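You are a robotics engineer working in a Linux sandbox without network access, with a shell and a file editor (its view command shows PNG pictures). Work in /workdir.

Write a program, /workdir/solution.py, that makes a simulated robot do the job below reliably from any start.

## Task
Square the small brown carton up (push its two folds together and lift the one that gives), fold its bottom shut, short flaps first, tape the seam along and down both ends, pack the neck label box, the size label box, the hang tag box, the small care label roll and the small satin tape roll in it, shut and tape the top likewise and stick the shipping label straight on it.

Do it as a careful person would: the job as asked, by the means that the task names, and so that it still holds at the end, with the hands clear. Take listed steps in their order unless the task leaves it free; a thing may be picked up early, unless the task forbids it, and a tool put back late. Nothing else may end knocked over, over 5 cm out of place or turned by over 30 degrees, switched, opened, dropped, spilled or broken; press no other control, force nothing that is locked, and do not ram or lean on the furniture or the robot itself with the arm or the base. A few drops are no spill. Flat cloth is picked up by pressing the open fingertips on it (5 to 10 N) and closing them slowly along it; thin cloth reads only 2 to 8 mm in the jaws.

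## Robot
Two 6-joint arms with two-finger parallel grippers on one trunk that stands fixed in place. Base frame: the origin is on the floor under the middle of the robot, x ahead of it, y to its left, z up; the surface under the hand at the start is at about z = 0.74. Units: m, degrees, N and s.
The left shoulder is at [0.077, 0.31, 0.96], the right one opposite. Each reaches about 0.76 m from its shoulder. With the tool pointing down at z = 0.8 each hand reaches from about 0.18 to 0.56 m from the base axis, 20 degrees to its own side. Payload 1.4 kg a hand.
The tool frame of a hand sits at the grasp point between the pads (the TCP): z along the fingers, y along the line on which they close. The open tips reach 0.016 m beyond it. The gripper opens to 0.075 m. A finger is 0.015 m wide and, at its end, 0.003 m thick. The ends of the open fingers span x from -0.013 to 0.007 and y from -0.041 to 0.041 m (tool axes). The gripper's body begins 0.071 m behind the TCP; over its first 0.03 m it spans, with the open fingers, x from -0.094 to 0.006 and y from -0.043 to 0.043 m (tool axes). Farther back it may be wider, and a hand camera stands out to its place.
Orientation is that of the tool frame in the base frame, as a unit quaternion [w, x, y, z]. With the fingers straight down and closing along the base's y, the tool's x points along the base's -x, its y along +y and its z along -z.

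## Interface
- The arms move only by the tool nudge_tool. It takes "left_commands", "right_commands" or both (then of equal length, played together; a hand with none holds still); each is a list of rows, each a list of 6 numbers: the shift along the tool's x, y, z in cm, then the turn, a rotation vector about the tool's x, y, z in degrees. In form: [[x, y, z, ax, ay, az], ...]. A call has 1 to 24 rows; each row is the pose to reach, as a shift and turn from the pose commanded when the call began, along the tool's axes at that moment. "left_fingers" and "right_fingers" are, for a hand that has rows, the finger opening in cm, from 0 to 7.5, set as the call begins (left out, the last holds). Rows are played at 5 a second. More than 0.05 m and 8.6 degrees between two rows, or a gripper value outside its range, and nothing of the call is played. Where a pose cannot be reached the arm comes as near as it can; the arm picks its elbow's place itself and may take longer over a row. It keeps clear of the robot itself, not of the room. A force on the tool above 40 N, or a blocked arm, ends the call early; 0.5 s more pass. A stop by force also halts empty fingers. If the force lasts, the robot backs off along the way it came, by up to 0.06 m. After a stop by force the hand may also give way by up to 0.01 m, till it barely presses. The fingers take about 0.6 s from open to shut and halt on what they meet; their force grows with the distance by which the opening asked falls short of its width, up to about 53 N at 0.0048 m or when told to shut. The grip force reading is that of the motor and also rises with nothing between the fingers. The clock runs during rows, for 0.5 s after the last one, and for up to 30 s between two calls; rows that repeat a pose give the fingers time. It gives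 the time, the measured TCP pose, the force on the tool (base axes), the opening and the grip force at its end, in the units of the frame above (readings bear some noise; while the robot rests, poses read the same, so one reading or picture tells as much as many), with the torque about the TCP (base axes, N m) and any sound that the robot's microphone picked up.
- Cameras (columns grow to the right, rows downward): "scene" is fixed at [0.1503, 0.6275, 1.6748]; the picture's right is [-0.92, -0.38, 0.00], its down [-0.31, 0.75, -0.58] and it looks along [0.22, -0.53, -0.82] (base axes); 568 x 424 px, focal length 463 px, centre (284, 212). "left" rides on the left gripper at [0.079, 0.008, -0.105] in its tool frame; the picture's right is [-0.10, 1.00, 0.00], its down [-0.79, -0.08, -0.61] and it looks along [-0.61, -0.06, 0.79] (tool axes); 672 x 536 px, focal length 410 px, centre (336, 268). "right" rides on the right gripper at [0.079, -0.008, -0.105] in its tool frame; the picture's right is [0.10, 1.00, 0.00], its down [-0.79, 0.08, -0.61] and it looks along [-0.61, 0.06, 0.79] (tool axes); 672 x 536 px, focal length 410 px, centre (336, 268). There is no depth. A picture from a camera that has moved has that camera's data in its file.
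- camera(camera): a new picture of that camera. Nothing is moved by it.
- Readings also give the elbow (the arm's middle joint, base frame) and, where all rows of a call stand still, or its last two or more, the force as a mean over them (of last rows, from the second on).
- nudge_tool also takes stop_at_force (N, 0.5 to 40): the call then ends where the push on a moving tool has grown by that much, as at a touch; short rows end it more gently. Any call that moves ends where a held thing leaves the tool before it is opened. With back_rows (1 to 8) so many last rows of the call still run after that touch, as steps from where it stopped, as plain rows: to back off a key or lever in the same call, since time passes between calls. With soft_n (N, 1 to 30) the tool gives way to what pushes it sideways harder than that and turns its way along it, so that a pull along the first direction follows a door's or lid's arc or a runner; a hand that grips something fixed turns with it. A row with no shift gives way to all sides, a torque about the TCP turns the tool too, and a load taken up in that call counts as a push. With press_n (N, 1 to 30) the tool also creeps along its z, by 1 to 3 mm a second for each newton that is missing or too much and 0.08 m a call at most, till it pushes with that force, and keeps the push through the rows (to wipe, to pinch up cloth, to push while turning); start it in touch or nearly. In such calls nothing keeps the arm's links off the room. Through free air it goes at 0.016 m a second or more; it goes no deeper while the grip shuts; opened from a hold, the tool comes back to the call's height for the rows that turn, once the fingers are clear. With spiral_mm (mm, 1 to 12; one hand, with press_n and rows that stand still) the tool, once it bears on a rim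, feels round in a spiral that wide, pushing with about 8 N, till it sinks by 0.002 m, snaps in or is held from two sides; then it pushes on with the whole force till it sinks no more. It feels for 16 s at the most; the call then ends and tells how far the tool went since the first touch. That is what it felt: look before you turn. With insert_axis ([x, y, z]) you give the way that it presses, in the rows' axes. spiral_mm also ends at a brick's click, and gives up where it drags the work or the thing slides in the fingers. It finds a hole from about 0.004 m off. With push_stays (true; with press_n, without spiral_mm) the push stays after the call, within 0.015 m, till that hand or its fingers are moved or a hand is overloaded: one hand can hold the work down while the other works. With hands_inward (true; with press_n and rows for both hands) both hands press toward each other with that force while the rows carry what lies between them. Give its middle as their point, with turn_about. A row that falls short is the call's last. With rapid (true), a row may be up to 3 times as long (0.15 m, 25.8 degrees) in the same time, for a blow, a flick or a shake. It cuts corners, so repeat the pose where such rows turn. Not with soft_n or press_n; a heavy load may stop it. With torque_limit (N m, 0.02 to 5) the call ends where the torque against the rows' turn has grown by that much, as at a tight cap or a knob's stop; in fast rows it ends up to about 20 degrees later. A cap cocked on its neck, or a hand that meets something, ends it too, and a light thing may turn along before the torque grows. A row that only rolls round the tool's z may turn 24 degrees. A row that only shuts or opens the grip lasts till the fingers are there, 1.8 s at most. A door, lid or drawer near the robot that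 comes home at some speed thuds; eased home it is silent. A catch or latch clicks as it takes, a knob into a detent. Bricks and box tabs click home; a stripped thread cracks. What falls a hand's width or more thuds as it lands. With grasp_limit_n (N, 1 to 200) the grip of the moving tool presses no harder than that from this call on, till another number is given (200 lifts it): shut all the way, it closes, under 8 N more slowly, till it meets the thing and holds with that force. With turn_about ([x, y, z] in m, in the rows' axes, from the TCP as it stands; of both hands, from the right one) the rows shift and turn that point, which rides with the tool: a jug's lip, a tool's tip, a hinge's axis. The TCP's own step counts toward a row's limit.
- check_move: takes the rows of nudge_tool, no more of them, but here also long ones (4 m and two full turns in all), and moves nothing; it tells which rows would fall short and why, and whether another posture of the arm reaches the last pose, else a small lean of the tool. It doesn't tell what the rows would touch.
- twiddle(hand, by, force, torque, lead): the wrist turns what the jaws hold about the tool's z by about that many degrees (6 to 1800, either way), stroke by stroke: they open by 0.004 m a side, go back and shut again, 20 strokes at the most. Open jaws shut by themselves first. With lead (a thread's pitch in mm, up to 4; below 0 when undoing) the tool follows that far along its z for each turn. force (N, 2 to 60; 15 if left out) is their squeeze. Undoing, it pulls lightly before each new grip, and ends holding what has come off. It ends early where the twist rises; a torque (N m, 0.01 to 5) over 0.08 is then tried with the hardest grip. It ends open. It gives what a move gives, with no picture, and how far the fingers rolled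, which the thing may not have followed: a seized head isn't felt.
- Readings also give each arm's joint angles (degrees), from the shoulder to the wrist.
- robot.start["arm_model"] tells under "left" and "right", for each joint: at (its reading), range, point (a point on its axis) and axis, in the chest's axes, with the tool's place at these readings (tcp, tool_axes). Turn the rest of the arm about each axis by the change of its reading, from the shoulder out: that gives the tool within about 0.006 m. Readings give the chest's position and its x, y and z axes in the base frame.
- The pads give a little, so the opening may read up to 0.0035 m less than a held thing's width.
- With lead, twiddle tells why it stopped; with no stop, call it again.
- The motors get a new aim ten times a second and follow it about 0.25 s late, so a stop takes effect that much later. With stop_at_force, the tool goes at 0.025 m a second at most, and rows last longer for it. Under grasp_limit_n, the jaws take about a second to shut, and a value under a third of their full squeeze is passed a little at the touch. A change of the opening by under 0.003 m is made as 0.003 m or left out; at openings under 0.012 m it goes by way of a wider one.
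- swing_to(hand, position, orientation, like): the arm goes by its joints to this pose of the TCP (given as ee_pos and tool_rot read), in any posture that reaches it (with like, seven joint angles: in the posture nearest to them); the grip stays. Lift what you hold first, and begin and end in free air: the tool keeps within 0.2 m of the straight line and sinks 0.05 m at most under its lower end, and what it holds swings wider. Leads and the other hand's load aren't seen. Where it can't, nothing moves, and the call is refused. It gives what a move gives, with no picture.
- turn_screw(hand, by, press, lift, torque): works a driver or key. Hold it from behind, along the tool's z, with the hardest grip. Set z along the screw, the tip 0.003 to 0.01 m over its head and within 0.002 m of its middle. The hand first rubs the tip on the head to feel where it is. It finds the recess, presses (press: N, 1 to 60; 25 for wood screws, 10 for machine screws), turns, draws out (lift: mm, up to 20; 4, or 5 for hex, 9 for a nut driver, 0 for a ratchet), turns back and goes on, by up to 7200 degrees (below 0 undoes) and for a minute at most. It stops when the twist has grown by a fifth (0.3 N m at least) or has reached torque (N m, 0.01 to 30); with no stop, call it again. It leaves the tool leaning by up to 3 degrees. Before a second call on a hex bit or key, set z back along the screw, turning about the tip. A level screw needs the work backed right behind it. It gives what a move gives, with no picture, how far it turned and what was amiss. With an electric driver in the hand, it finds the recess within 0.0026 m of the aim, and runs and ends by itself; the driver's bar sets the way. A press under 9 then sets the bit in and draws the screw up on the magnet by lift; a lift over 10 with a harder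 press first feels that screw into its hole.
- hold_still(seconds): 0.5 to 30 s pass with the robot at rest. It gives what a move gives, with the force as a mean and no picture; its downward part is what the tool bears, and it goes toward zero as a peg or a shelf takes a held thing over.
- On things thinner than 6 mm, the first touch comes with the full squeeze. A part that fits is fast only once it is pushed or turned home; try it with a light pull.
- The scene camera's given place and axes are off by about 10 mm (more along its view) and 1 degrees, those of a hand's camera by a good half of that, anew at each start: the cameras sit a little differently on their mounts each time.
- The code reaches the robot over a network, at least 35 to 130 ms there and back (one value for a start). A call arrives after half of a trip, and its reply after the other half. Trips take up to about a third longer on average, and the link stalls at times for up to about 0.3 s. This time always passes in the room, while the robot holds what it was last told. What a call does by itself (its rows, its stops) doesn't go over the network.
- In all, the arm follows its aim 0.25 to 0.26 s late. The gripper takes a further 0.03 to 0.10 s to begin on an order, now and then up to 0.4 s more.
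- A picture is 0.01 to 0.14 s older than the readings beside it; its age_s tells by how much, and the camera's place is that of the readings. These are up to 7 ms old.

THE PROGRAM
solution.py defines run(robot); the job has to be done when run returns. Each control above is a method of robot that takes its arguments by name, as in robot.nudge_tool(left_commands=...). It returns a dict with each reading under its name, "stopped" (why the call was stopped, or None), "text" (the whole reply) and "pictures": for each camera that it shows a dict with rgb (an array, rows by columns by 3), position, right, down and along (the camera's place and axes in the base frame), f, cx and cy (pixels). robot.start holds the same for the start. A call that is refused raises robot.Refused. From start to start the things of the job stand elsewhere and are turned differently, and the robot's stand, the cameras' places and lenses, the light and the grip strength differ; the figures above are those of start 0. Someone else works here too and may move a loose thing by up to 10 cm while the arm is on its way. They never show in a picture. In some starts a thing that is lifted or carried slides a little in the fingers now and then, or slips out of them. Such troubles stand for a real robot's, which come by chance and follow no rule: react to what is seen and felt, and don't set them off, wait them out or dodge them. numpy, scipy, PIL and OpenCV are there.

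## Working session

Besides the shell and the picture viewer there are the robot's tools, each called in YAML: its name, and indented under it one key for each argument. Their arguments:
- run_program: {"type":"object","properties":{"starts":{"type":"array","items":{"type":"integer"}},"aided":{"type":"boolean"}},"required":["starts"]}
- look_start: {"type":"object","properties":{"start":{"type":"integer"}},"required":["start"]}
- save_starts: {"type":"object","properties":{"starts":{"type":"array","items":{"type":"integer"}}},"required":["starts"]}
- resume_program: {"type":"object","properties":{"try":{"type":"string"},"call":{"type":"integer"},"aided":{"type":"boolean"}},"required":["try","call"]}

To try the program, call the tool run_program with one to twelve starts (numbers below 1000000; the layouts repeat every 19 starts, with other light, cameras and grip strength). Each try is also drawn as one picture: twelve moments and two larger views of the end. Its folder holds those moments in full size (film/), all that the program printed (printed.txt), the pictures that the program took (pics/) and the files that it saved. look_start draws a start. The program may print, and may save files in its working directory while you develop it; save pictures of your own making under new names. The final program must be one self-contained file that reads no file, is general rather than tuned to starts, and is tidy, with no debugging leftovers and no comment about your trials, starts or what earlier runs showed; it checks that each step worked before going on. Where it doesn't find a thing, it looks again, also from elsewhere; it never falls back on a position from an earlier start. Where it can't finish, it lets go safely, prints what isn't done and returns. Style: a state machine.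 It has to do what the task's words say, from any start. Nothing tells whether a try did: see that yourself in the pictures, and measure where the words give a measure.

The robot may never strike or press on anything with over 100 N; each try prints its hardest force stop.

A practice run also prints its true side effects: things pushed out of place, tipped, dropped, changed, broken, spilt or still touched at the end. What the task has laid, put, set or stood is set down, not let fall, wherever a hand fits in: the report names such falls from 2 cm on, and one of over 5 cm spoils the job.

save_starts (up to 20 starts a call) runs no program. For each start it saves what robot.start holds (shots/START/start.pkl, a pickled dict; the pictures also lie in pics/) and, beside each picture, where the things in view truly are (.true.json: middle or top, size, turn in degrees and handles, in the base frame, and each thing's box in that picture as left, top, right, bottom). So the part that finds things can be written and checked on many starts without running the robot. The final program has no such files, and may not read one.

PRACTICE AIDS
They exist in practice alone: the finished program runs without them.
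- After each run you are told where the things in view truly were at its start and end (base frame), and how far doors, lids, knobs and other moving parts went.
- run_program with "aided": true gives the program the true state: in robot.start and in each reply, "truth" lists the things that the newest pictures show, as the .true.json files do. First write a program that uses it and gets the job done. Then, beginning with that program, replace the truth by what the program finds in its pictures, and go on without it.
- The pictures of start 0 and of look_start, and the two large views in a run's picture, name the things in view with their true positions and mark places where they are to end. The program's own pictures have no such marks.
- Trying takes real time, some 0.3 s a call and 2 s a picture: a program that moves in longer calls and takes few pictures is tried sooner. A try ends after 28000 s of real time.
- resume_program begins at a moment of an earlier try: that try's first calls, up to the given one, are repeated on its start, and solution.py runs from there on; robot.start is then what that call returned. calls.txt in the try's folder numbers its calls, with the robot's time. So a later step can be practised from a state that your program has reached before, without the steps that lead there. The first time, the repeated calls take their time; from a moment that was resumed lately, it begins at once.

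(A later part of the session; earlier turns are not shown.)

```bash
cd /workdir; ls; ls src dev tmp | head -150; wc -l src/*.py dev/*.py
```

```text
dev
pics
runs
shots
solution.py
src
start0
tmp
dev:
__pycache__
base0.py
calfit.py
calfit2.py
calfit3.py
crop.py
ctl.py
dry.py
exp046.py
fitfric.py
geo.py
gun.py
label.py
mont.py
ov.py
pack.py
plan.py
steps.py
top.py

src:
a_geometry.py
b_arm.py
c_planning.py
d_rig.py

tmp:
a.png
c1.py
c2.py
c3.py
calfit.pkl
calfit2.pkl
dry
exp055.py
hand.py
lay.py
m.png
m0.png
m1.png
pin.py
reach.py
reach2.py
s0.png
s1.py
s2.py
s3.py
s4.py
sq.py
st.py
tr.py
tri.py
tri2.py
  151 src/a_geometry.py
  174 src/b_arm.py
  118 src/c_planning.py
  127 src/d_rig.py
  134 dev/base0.py
   56 dev/calfit.py
   28 dev/calfit2.py
   20 dev/calfit3.py
    3 dev/crop.py
  166 dev/ctl.py
   32 dev/dry.py
   10 dev/exp046.py
   20 dev/fitfric.py
   72 dev/geo.py
   47 dev/gun.py
   19 dev/label.py
   13 dev/mont.py
   13 dev/ov.py
   32 dev/pack.py
  155 dev/plan.py
  258 dev/steps.py
   52 dev/top.py
 1700 total
```

```bash
cd /workdir; cat src/a_geometry.py src/b_arm.py
```

```text
"""Erects, tapes, packs and labels a small carton with two light arms.

The program is a state machine (class Job). Every state looks at the work with a hand camera, acts, and
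checks the outcome before it names the next state. Lengths are metres, angles degrees, forces newtons.
All places are in a world frame in which the table top is level at TABLE; both arms are calibrated
into that frame at the start, against the flat carton.
"""
import functools
import itertools
import math
from dataclasses import dataclass, field, replace

import cv2
import numpy as np
from scipy.optimize import least_squares
from scipy.spatial.transform import Rotation

TABLE = 0.74
EX, EY, EZ = np.eye(3)
ZERO = np.zeros(3)
rad, deg = np.radians, np.degrees


class Setback(Exception):
    """A step could not be done or did not work."""


# ---------------------------------------------------------------------------------------------- geometry

def vec(*values):
    return np.array(values, float)


def unit(v):
    return np.asarray(v, float) / np.linalg.norm(v, axis=-1, keepdims=True)


def sin(angle):
    return np.sin(rad(angle))


def cos(angle):
    return np.cos(rad(angle))


def azimuth(v):
    return deg(math.atan2(v[1], v[0]))


def wrap(angle, period=360):
    return (angle + period / 2) % period - period / 2


def turned(rotvec):
    """Rotation matrices of rotation vectors given in degrees."""
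    return Rotation.from_rotvec(rad(rotvec)).as_matrix()


def rot(axis, angle):
    return turned(unit(axis) * angle)


def rot_z(angle):
    c, s = cos(angle), sin(angle)
    return np.array([[c, -s, 0], [s, c, 0], [0, 0, 1]])


def rotvec(R):
    return deg(Rotation.from_matrix(R).as_rotvec())


def axes(z, x):
    """The rotation whose z axis is z and whose x axis lies toward x."""
    z = unit(z)
    x = unit(x - np.dot(x, z) * z)
    return np.column_stack([x, np.cross(z, x), z])


def pose(R, p):
    T = np.eye(4)
    T[:3, :3], T[:3, 3] = R, p
    return T


def inverse(T):
    return pose(T[:3, :3].T, -T[:3, :3].T @ T[:3, 3])


def apply(T, points):
    return np.asarray(points) @ T[:3, :3].T + T[:3, 3]


def shifted(T, d):
    return pose(T[:3, :3], T[:3, 3] + d)


def raised(T, height):
    return shifted(T, EZ * height)


def apart(A, B):
    """Distance and angle between two poses."""
    return np.linalg.norm(A[:3, 3] - B[:3, 3]), np.linalg.norm(rotvec(A[:3, :3].T @ B[:3, :3]))


def blend(A, B, t):
    return pose(A[:3, :3] @ turned(t * rotvec(A[:3, :3].T @ B[:3, :3])), A[:3, 3] + t * (B[:3, 3] - A[:3, 3]))


def line(A, B, step=0.02, turn=6.5):
    distance, angle = apart(A, B)
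    return [blend(A, B, t) for t in steps(0, 1, 1 / max(distance / step, angle / turn, 1))]


def steps(start, end, step):
    """Evenly spaced values after start, up to end, at most one step apart in each component."""
    count = max(1, math.ceil(np.max(np.abs(np.subtract(end, start)) / step) - 1e-9))
    return list(np.linspace(start, end, count + 1)[1:])


def down(yaw=0.0, pitch=0.0, lean=0.0):
    """A tool that points down; pitch swings its tips ahead along yaw, lean swings them to the left."""
    return rot_z(yaw) @ rot(EY, -pitch) @ rot(EX, lean) @ np.diag([-1.0, 1, -1])


FINGERTIP = vec(0.001, 0, 0.017)


def tip_at(R, point):
    """The tool pose that has the ends of the fingers at a point."""
    return pose(R, point - R @ FINGERTIP)


SIGNS = np.array(list(itertools.product((-1, 1), repeat=3)))


def corners(box):
    """A box is a pose and three half sizes."""
    return apply(box[0], SIGNS * box[1])


def block(low, high, T=np.eye(4)):
    low, high = vec(*low), vec(*high)
    return T @ pose(np.eye(3), (low + high) / 2), (high - low) / 2


def cylinder(x, y, radius, low, high, sides=24):
    angles = np.arange(sides) * 360 / sides
    ring = np.column_stack([x + radius * cos(angles), y + radius * sin(angles)])
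    return np.vstack([np.column_stack([ring, np.full(sides, z)]) for z in (low, high)])


# -------------------------------------------------------------------------------------------------- arms

JOINT_LOW = vec(-148, -88, 2, -88, 2, -118)
JOINT_HIGH = vec(173, 118, 175, 88, 178, 118)
STIFFNESS = vec(80, 80, 80, 10, 10, 10)
SHOULDER_OUT, UPPER_ARM, FOREARM, WRIST_LINK, HAND_LENGTH, HAND_OFFSET = 0.02, 0.264, 0.2522, 0.0726, 0.16774, 0.04397
ELBOW_BEND = 13.77
OPEN = 0.075


@dataclass
class Motion:
    """What one arm does in a call: joint rows, the wrench it exerts in each, and a finger opening."""
    arm: 'Arm'
    rows: list
    push: object = None
    grip: float = None


class Arm:
    """Kinematics, calibration and command state of one arm.

    The joints are soft springs with dry friction, so each command leads its aim by the friction and by
    the deflection that the wanted push and the load will cause.
    """

    def __init__(self, name):
        self.name = name
        self.side = 1 if name == 'left' else -1
        self.root = vec(0.06, 0.3 * self.side, 0.96)
        self.offset, self.base, self.mount = np.zeros(6), np.eye(4), np.eye(4)
        self.q, self.width = np.zeros(6), OPEN
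        self.command, self.aim, self.heading, self.push = np.eye(4), np.zeros(6), np.zeros(6), np.zeros(6)
        self.load = None
        self.held = None

    def chain(self, Q):
        """Uncalibrated tool axes, tool point, joint points and link directions for many postures."""
        q = np.atleast_2d(Q)
        out = np.stack([cos(q[:, 0]), -self.side * sin(q[:, 0]), 0 * q[:, 0]], 1)
        across = np.stack([-out[:, 1], out[:, 0], out[:, 2]], 1)

        def tilted(angle):
            return out * sin(angle)[:, None] + EZ * cos(angle)[:, None]

        pitch = q[:, 1:4].sum(1)
        shoulder = self.root + SHOULDER_OUT * out
        elbow = shoulder + UPPER_ARM * tilted(q[:, 1])
        knuckle = elbow + FOREARM * tilted(q[:, 1] + q[:, 2] - ELBOW_BEND)
        ahead, below = tilted(pitch), tilted(pitch + 90)
        wrist = knuckle + WRIST_LINK * ahead
        swing, roll = self.side * (q[:, 4:5] - 90), -self.side * q[:, 5:6]
        z = ahead * cos(swing) + across * sin(swing)
        x = below * cos(roll) + np.cross(z, below) * sin(roll)
        R = np.stack([x, np.cross(z, x), z], 2)
        return R, wrist + HAND_LENGTH * z + HAND_OFFSET * x, (shoulder, elbow, knuckle, wrist), (across, below)

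    def nominal(self, q):
        R, p = self.chain(q)[:2]
        return pose(R[0], p[0])

    def tool(self, q):
        return self.base @ self.nominal(q + self.offset)

    @property
    def goal(self):
        return self.tool(self.aim)

    @property
    def actual(self):
        return self.tool(self.q)

    @property
    def lag(self):
        """How far the fingertips are from where they are meant to be."""
        return apply(self.actual, FINGERTIP) - apply(self.goal, FINGERTIP)

    def solve(self, R, p):
        """Joint angles for many tool poses, and the room left to the nearest joint limit."""
        R, p = self.base[:3, :3].T @ R, apply(inverse(self.base), p)
        wrist = p - HAND_LENGTH * R[..., 2] - HAND_OFFSET * R[..., 0] - self.root
        x, z = np.broadcast_to(R[..., 0], wrist.shape), np.broadcast_to(R[..., 2], wrist.shape)
        yaw = np.arctan2(wrist[..., 1], wrist[..., 0])
        c, s = np.cos(yaw), np.sin(yaw)
        swing = np.arcsin(np.clip(z[..., 1] * c - z[..., 0] * s, -1, 1))
        pitch = np.arctan2(z[..., 0] * c + z[..., 1] * s, z[..., 2]) % (2 * math.pi)
        far = np.hypot(wrist[..., 0], wrist[..., 1]) - SHOULDER_OUT - WRIST_LINK * np.sin(pitch)
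        high = wrist[..., 2] - WRIST_LINK * np.cos(pitch)
        fold = (far ** 2 + high ** 2 - UPPER_ARM ** 2 - FOREARM ** 2) / (2 * UPPER_ARM * FOREARM)
        bend = np.arccos(np.clip(fold, -1, 1))
        lift = np.arctan2(far, high) - np.arctan2(FOREARM * np.sin(bend), UPPER_ARM + FOREARM * np.cos(bend))
        below = np.stack([c * np.cos(pitch), s * np.cos(pitch), -np.sin(pitch)], -1)
        roll = np.arctan2((x * np.cross(z, below)).sum(-1), (x * below).sum(-1))
        elbow = bend + rad(ELBOW_BEND)
        q = deg(np.stack([-self.side * yaw, lift, elbow, pitch - lift - elbow, math.pi / 2 + self.side * swing,
                          -self.side * roll], -1)) - self.offset
        return q, np.minimum(np.minimum(q - JOINT_LOW, JOINT_HIGH - q).min(-1), deg(bend) - 8)

    def postures(self, poses):
        T = np.reshape(poses, (-1, 4, 4))
        return self.solve(T[:, :3, :3], T[:, :3, 3])

    def room(self, poses):
        return self.postures(poses)[1].min()

    def joints(self, poses):
        q, room = self.postures(poses)
        if room.min() < -3:
            raise Setback(f'the {self.name} hand cannot reach a pose')
        return q

    def lead(self, q, heading, push):
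        """The joint angles to command so that the arm comes to rest at q while it exerts the push."""
        R, p, points, (across, below) = self.chain(q + self.offset)
        (shoulder, elbow, knuckle, wrist), z = (point[0] for point in points), R[0, :, 2]
        pivots = np.array([self.root, shoulder, elbow, knuckle, wrist, wrist])
        spins = np.array([-self.side * EZ, *[across[0]] * 3, -self.side * below[0], -self.side * z])
        force, moment = push[:3], push[3:]
        if self.load is not None:
            weight = EZ * 9.81 * self.load[0]
            force, moment = force + weight, moment + np.cross(R[0] @ self.load[1], weight)
        torque = (spins * (np.cross(p[0] - pivots, force) + moment)).sum(1)
        masses = vec(1.47, 0.98, 0.47, 0.4, 0.6) * 9.81
        centres = np.array([(shoulder + elbow) / 2, (elbow + knuckle) / 2, (knuckle + wrist) / 2,
                            wrist + 0.03 * z, wrist + 0.09 * z])
        out = np.cross(across[0], EZ)
        on_shoulder = abs(masses @ (centres - shoulder) @ out)
        on_knuckle = abs(masses[2:] @ (centres[2:] - knuckle) @ out)
        friction = vec(0.48, 0.38 + 0.11 * on_shoulder, 1.02, 0.72 + 0.26 * on_knuckle, 0.92, 0.76)
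        return np.clip(q + friction * heading + deg(torque / STIFFNESS), JOINT_LOW + 0.2, JOINT_HIGH - 0.2)

    def along(self, poses, push=None, grip=None):
        """A row for each pose. A single push is reached by the last row; a list gives one for each row."""
        return Motion(self, list(self.joints(poses)), push, grip)

    def to(self, *poses, step=0.015, push=None, grip=None):
        ends = [self.goal, *poses]
        return self.along([T for A, B in zip(ends, ends[1:]) for T in line(A, B, step)], push, grip)

    def stay(self, rows=3, push=None, grip=None):
        return Motion(self, [self.aim] * rows, push, grip)

    def balls(self, Q, width=None):
        """Centres and radii of balls that cover the arm, its hand and what it holds, for many postures."""
        R, p, (shoulder, elbow, knuckle, wrist), (across, below) = self.chain(np.atleast_2d(Q) + self.offset)
        hand = hand_balls(round(self.width if width is None else width, 3))
        if self.held is not None:
            hand = np.vstack([hand, self.held])
        motor = knuckle - 0.06 * below
        links = [(wrist - below * t, 0.032) for t in (0.045, 0.075)]
        links += [(motor + across * t, 0.036) for t in (-0.015, 0.015)]
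        links += [(elbow + (motor - elbow) * t, 0.036) for t in np.linspace(0, 0.85, 6)]
        links += [(shoulder + (elbow - shoulder) * t, 0.042) for t in (0.45, 0.65, 0.85)]
        centres = np.concatenate([np.einsum('nij,kj->nki', R, hand[:, :3]) + p[:, None],
                                  np.stack([centre for centre, _ in links], 1)], 1)
        return apply(self.base, centres), np.r_[hand[:, 3], [radius for _, radius in links]]


TIP_BALLS = 4


@functools.lru_cache(None)
def hand_balls(width):
    """Balls (x, y, z, radius) over the gripper in the tool frame; the fingertips come first."""
    finger = ((1.5, 1.5, 13, 4.5), (0, 2.5, 5, 6), (-1, 3.5, -5, 7), (-13, 3.5, -5, 7), (-3, 6, -20, 9),
              (-24, 6, -20, 9), (-6, 10, -36, 12), (-36, 10, -36, 12), (-8, 14, -53, 14), (-36, 14, -53, 14),
              (-62, 14, -55, 14), (-84, 14, -58, 13))
    balls = [(x, side * (width * 500 + y), z, r) for x, y, z, r in finger for side in (1, -1)]
    balls += [(x, y, -77, 15) for x in (-83, -58, -32, -7) for y in (-32, -11, 11, 32)]
    balls += [(-44, 0, z, 31) for z in (-112, -135, -158, -180)]
    balls += [(x, 0, -125, 11) for x in (0, 20, 40, 60)] + [(83, 0, -122, 21)]
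    return np.array(balls) / 1000
```

```bash
cd /workdir; cat src/c_planning.py src/d_rig.py
```

```text
# ---------------------------------------------------------------------------------------- moving in free air

FIXTURES = [block((0.1, -0.9, 0.64), (1.1, 0.9, TABLE)),
            block((-0.167, -0.45, 0.79), (0.167, 0.45, 0.86)),
            block((-0.07, -0.025, 0.85), (-0.02, 0.025, 1.55))]
JOINT_REACH = rad(vec(0.45, 0.45, 0.35, 0.25, 0.22, 0.1))


def box_gaps(centres, radii, boxes):
    """The gap between the balls of each posture and each box."""
    gaps = []
    for T, half in boxes:
        d = np.abs((centres - T[:3, 3]) @ T[:3, :3]) - half
        gaps.append((np.linalg.norm(np.maximum(d, 0), axis=-1) + np.minimum(d.max(-1), 0) - radii).min(-1))
    return np.stack(gaps, -1)


def ball_gaps(centres, radii, others, other_radii):
    """The gap between two sets of balls, posture by posture."""
    squares = ((centres ** 2).sum(-1)[..., None] + (others ** 2).sum(-1)[..., None, :]
               - 2 * centres @ np.swapaxes(others, -1, -2))
    return (np.sqrt(np.maximum(squares, 0)) - radii[:, None] - other_radii).min((-1, -2))


def clearance(arm, Q, boxes, width=None):
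    """The gap between the boxes and the arm in each posture, its very fingertips left aside."""
    centres, radii = arm.balls(Q, width)
    return box_gaps(centres[:, TIP_BALLS:], radii[TIP_BALLS:], boxes).min(-1)


def finely(way, step=0.012):
    out = [way[0]]
    for a, b in zip(way, way[1:]):
        out += steps(a, b, np.abs(b - a).max() * step / (np.linalg.norm((b - a) * JOINT_REACH) + 1e-9) + 1e-9)
    return np.array(out)


class Planner:
    """Finds a way in joint space that keeps off the boxes and the other arm, by two random trees."""

    def __init__(self, arm, start, end, width, boxes, other):
        self.arm, self.start, self.end, self.width, self.boxes, self.other = arm, start, end, width, boxes, other
        self.end_gaps, self.end_centres = self.gaps(np.array([start, end]))
        self.random = np.random.default_rng(1)

    def gaps(self, Q):
        centres, radii = self.arm.balls(Q, self.width)
        return np.c_[box_gaps(centres, radii, self.boxes), ball_gaps(centres, radii, *self.other)], centres

    def free(self, a, b):
        """The full margin is asked for only as the way gets clear of its two ends."""
        gaps, centres = self.gaps(finely([a, b]))
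        away = np.linalg.norm(centres[:, None] - self.end_centres, axis=3).max(2)
        return np.all(gaps >= np.minimum(0.025, (self.end_gaps - 0.003 + 0.2 * away[:, :, None]).min(1)))

    def grow(self, tree, q, limit):
        nodes, parents = tree
        i = int(np.argmin(np.linalg.norm((np.array(nodes) - q) * JOINT_REACH, axis=1)))
        for _ in range(limit):
            length = np.linalg.norm((q - nodes[i]) * JOINT_REACH)
            new = q if length < 0.06 else nodes[i] + (q - nodes[i]) * 0.06 / length
            if not self.free(nodes[i], new):
                return False
            nodes.append(new)
            parents.append(i)
            i = len(nodes) - 1
            if new is q:
                break
        return True

    def way(self):
        if self.free(self.start, self.end):
            return [self.start, self.end]
        spread = vec(35, 45, 45, 50, 45, 60)
        low = np.maximum(JOINT_LOW + vec(3, 3, 26, 3, 3, 3), np.minimum(self.start, self.end) - spread)
        high = np.minimum(JOINT_HIGH - 3, np.maximum(self.start, self.end) + spread)
        trees = [([self.start], [-1]), ([self.end], [-1])]
        for k in range(2000):
            one, other = trees[k % 2], trees[1 - k % 2]
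            if self.grow(one, self.random.uniform(low, high), 2) and self.grow(other, one[0][-1], 99):
                return self.shortened(self.branch(trees[0])[::-1] + self.branch(trees[1])[1:])
        return None

    @staticmethod
    def branch(tree):
        i, out = len(tree[0]) - 1, []
        while i >= 0:
            out.append(tree[0][i])
            i = tree[1][i]
        return out

    def shortened(self, way):
        for _ in range(40):
            i, j = sorted(self.random.uniform(0, len(way) - 1, 2))
            if int(i) < int(j):
                a, b = (way[int(t)] + (way[int(t) + 1] - way[int(t)]) * (t % 1) for t in (i, j))
                if self.free(a, b):
                    way = way[:int(i) + 1] + [a, b] + way[int(j) + 1:]
        return way


def paced(arm, way, speed):
    """Joint rows along a way, as far apart as a row allows and slower at the end."""
    Q = finely(way, 0.004)
    R, p = arm.chain(Q)[:2]
    turns = deg(np.arccos(np.clip((np.einsum('nij,nij->n', R[1:], R[:-1]) - 1) / 2, -1, 1)))
    strides = np.max([np.linalg.norm(np.diff(p, axis=0), axis=1) / 0.042, turns / 7.6,
                      np.abs(np.diff(Q, axis=0)).max(1) / 9], 0)
    t = np.r_[0, np.cumsum(strides + 1e-9)] / speed
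    count = math.ceil(t[-1] + 0.6)
    times = np.minimum(np.arange(1, count + 1) / (count - 0.6), 1) * t[-1]
    return list(np.column_stack([np.interp(times, t, Q[:, j]) for j in range(6)]))


def padded(rows, count):
    return list(rows) + [rows[-1]] * (count - len(rows))


# --------------------------------------------------------------------------------------------- the robot

class Rig:
    """Both arms and their cameras behind one interface."""

    def __init__(self, robot):
        self.robot = robot
        self.arms = self.left, self.right = Arm('left'), Arm('right')
        self.sounds = []
        self.read(robot.start)
        for arm in self.arms:
            arm.command, arm.aim = arm.nominal(arm.q), arm.q

    def other(self, arm):
        return self.right if arm is self.left else self.left

    def read(self, reply):
        for arm in self.arms:
            arm.q = np.delete(np.array(reply[arm.name + '_joint angles'], float), 2)
            arm.width = reply[arm.name + '_grip_width']
        for text in reply.get('text', '').split('\n'):
            if text.startswith('heard:'):
                self.sounds += text[6:].replace(',', ' ').split()

    def call(self, control, **arguments):
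        try:
            reply = getattr(self.robot, control)(**arguments)
        except self.robot.Refused as refusal:
            raise Setback(f'the robot refused a move ({refusal})') from None
        if control != 'camera':
            self.read(reply)
        return reply

    def synchronise(self, arm, rise=0.0):
        """Rows count from the commanded pose, which cannot be read; an absolute move makes it known."""
        arm.push = np.zeros(6)
        target = raised(arm.nominal(arm.q), rise)
        x, y, z, w = Rotation.from_matrix(target[:3, :3]).as_quat()
        try:
            self.call('swing_to', hand=arm.name, position=target[:3, 3].tolist(),
                      orientation=[float(v) for v in (w, x, y, z)])
        except Setback:
            target = arm.nominal(arm.q)
        arm.command, arm.aim, arm.heading = target, arm.q, np.zeros(6)

    def wait(self, seconds):
        self.call('hold_still', seconds=seconds)

    def play(self, *motions, **options):
        """Plays the motions together; the shorter ones hold their last row."""
        count = max(len(motion.rows) for motion in motions)
        tracks = [self.track(motion, count) for motion in motions]
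        rows = []
        for k in range(count):
            pairs = [(track[k], track[k + 1]) for track in tracks]
            size = max(np.max(np.divide(apart(a[0], b[0]), (0.049, 8.5))) for a, b in pairs)
            rows += [[(blend(a[0], b[0], t), *b[1:]) for a, b in pairs] for t in steps(0, 1, 1 / max(size, 1))]
        grips = {m.arm.name + '_fingers': 100.0 * m.grip for m in motions if m.grip is not None}
        for first in range(0, len(rows), 24):
            part, commands = rows[first:first + 24], {}
            for i, motion in enumerate(motions):
                moves = [inverse(motion.arm.command) @ row[i][0] for row in part]
                commands[motion.arm.name + '_commands'] = [
                    np.r_[100 * T[:3, 3], rotvec(T[:3, :3])].tolist() for T in moves]
            reply = self.call('nudge_tool', **commands, **(grips if first == 0 else {}), **options)
            for motion, state in zip(motions, part[-1]):
                motion.arm.command, motion.arm.aim, motion.arm.heading, motion.arm.push = state
            if reply['stopped']:
                for motion in motions:
                    self.synchronise(motion.arm)
                raise Setback(f"a move was stopped ({reply['stopped']})")

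    @staticmethod
    def track(motion, count):
        """Command, aim, heading and push of an arm before the motion and after each of its rows."""
        arm = motion.arm
        if isinstance(motion.push, list):
            pushes = [np.r_[push, ZERO][:6] for push in padded(motion.push, count)]
        else:
            last = arm.push if motion.push is None else np.r_[motion.push, ZERO][:6]
            pushes = np.linspace(arm.push, last, count + 1)[1:]
        track = [(arm.command, arm.aim, arm.heading, arm.push)]
        for q, push in zip(padded(motion.rows, count), pushes):
            heading = np.clip(track[-1][2] + (q - track[-1][1]) / 0.08, -1, 1)
            track.append((arm.nominal(arm.lead(q, heading, push)), q, heading, push))
        return track

    def travel(self, goals, boxes, grip=None, speed=1.0, rest=0):
        """Takes one or both arms through free air to tool poses or postures."""
        goals = {arm: goal if np.ndim(goal) == 1 else arm.joints(goal)[0] for arm, goal in goals.items()}
        widths = {arm: max(arm.width, grip or 0) if arm in goals else arm.width for arm in self.arms}
        for order in itertools.permutations(goals):
            rows = self.ways(order, goals, widths, FIXTURES + boxes, speed)
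            if rows:
                self.play(*(Motion(arm, padded(Q, len(Q) + rest), [ZERO], grip) for arm, Q in rows.items()))
                return
        raise Setback('no free way was found')

    def ways(self, order, goals, widths, boxes, speed):
        """Plans the arms one after the other, then starts the second as early as is safe."""
        now, rows = {arm: arm.aim for arm in self.arms}, {}
        for arm in order:
            other = self.other(arm)
            centres, radii = other.balls(now[other], widths[other])
            if other in goals and not rows and ball_gaps(*arm.balls(goals[arm], widths[arm]), centres, radii) < 0.02:
                return None
            way = Planner(arm, now[arm], goals[arm], widths[arm], boxes, (centres[0], radii)).way()
            if way is None:
                return None
            rows[arm], now[arm] = paced(arm, way, speed), goals[arm]
        if len(order) == 1:
            return rows
        first, second = order
        for delay in range(0, len(rows[first]) + 3, 2):
            late = [second.aim] * delay + rows[second]
            count = max(len(rows[first]), len(late))
            both = {first: padded(rows[first], count), second: padded(late, count)}
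            gaps = ball_gaps(*first.balls(both[first], widths[first]), *second.balls(both[second], widths[second]))
            if gaps.min() >= min(0.04, gaps[0] - 0.003, gaps[-1] - 0.003):
                break
        return both

    def photograph(self, arm):
        picture = self.call('camera', camera=arm.name)['pictures'][arm.name]
        return View(picture, arm, self.other(arm))
```

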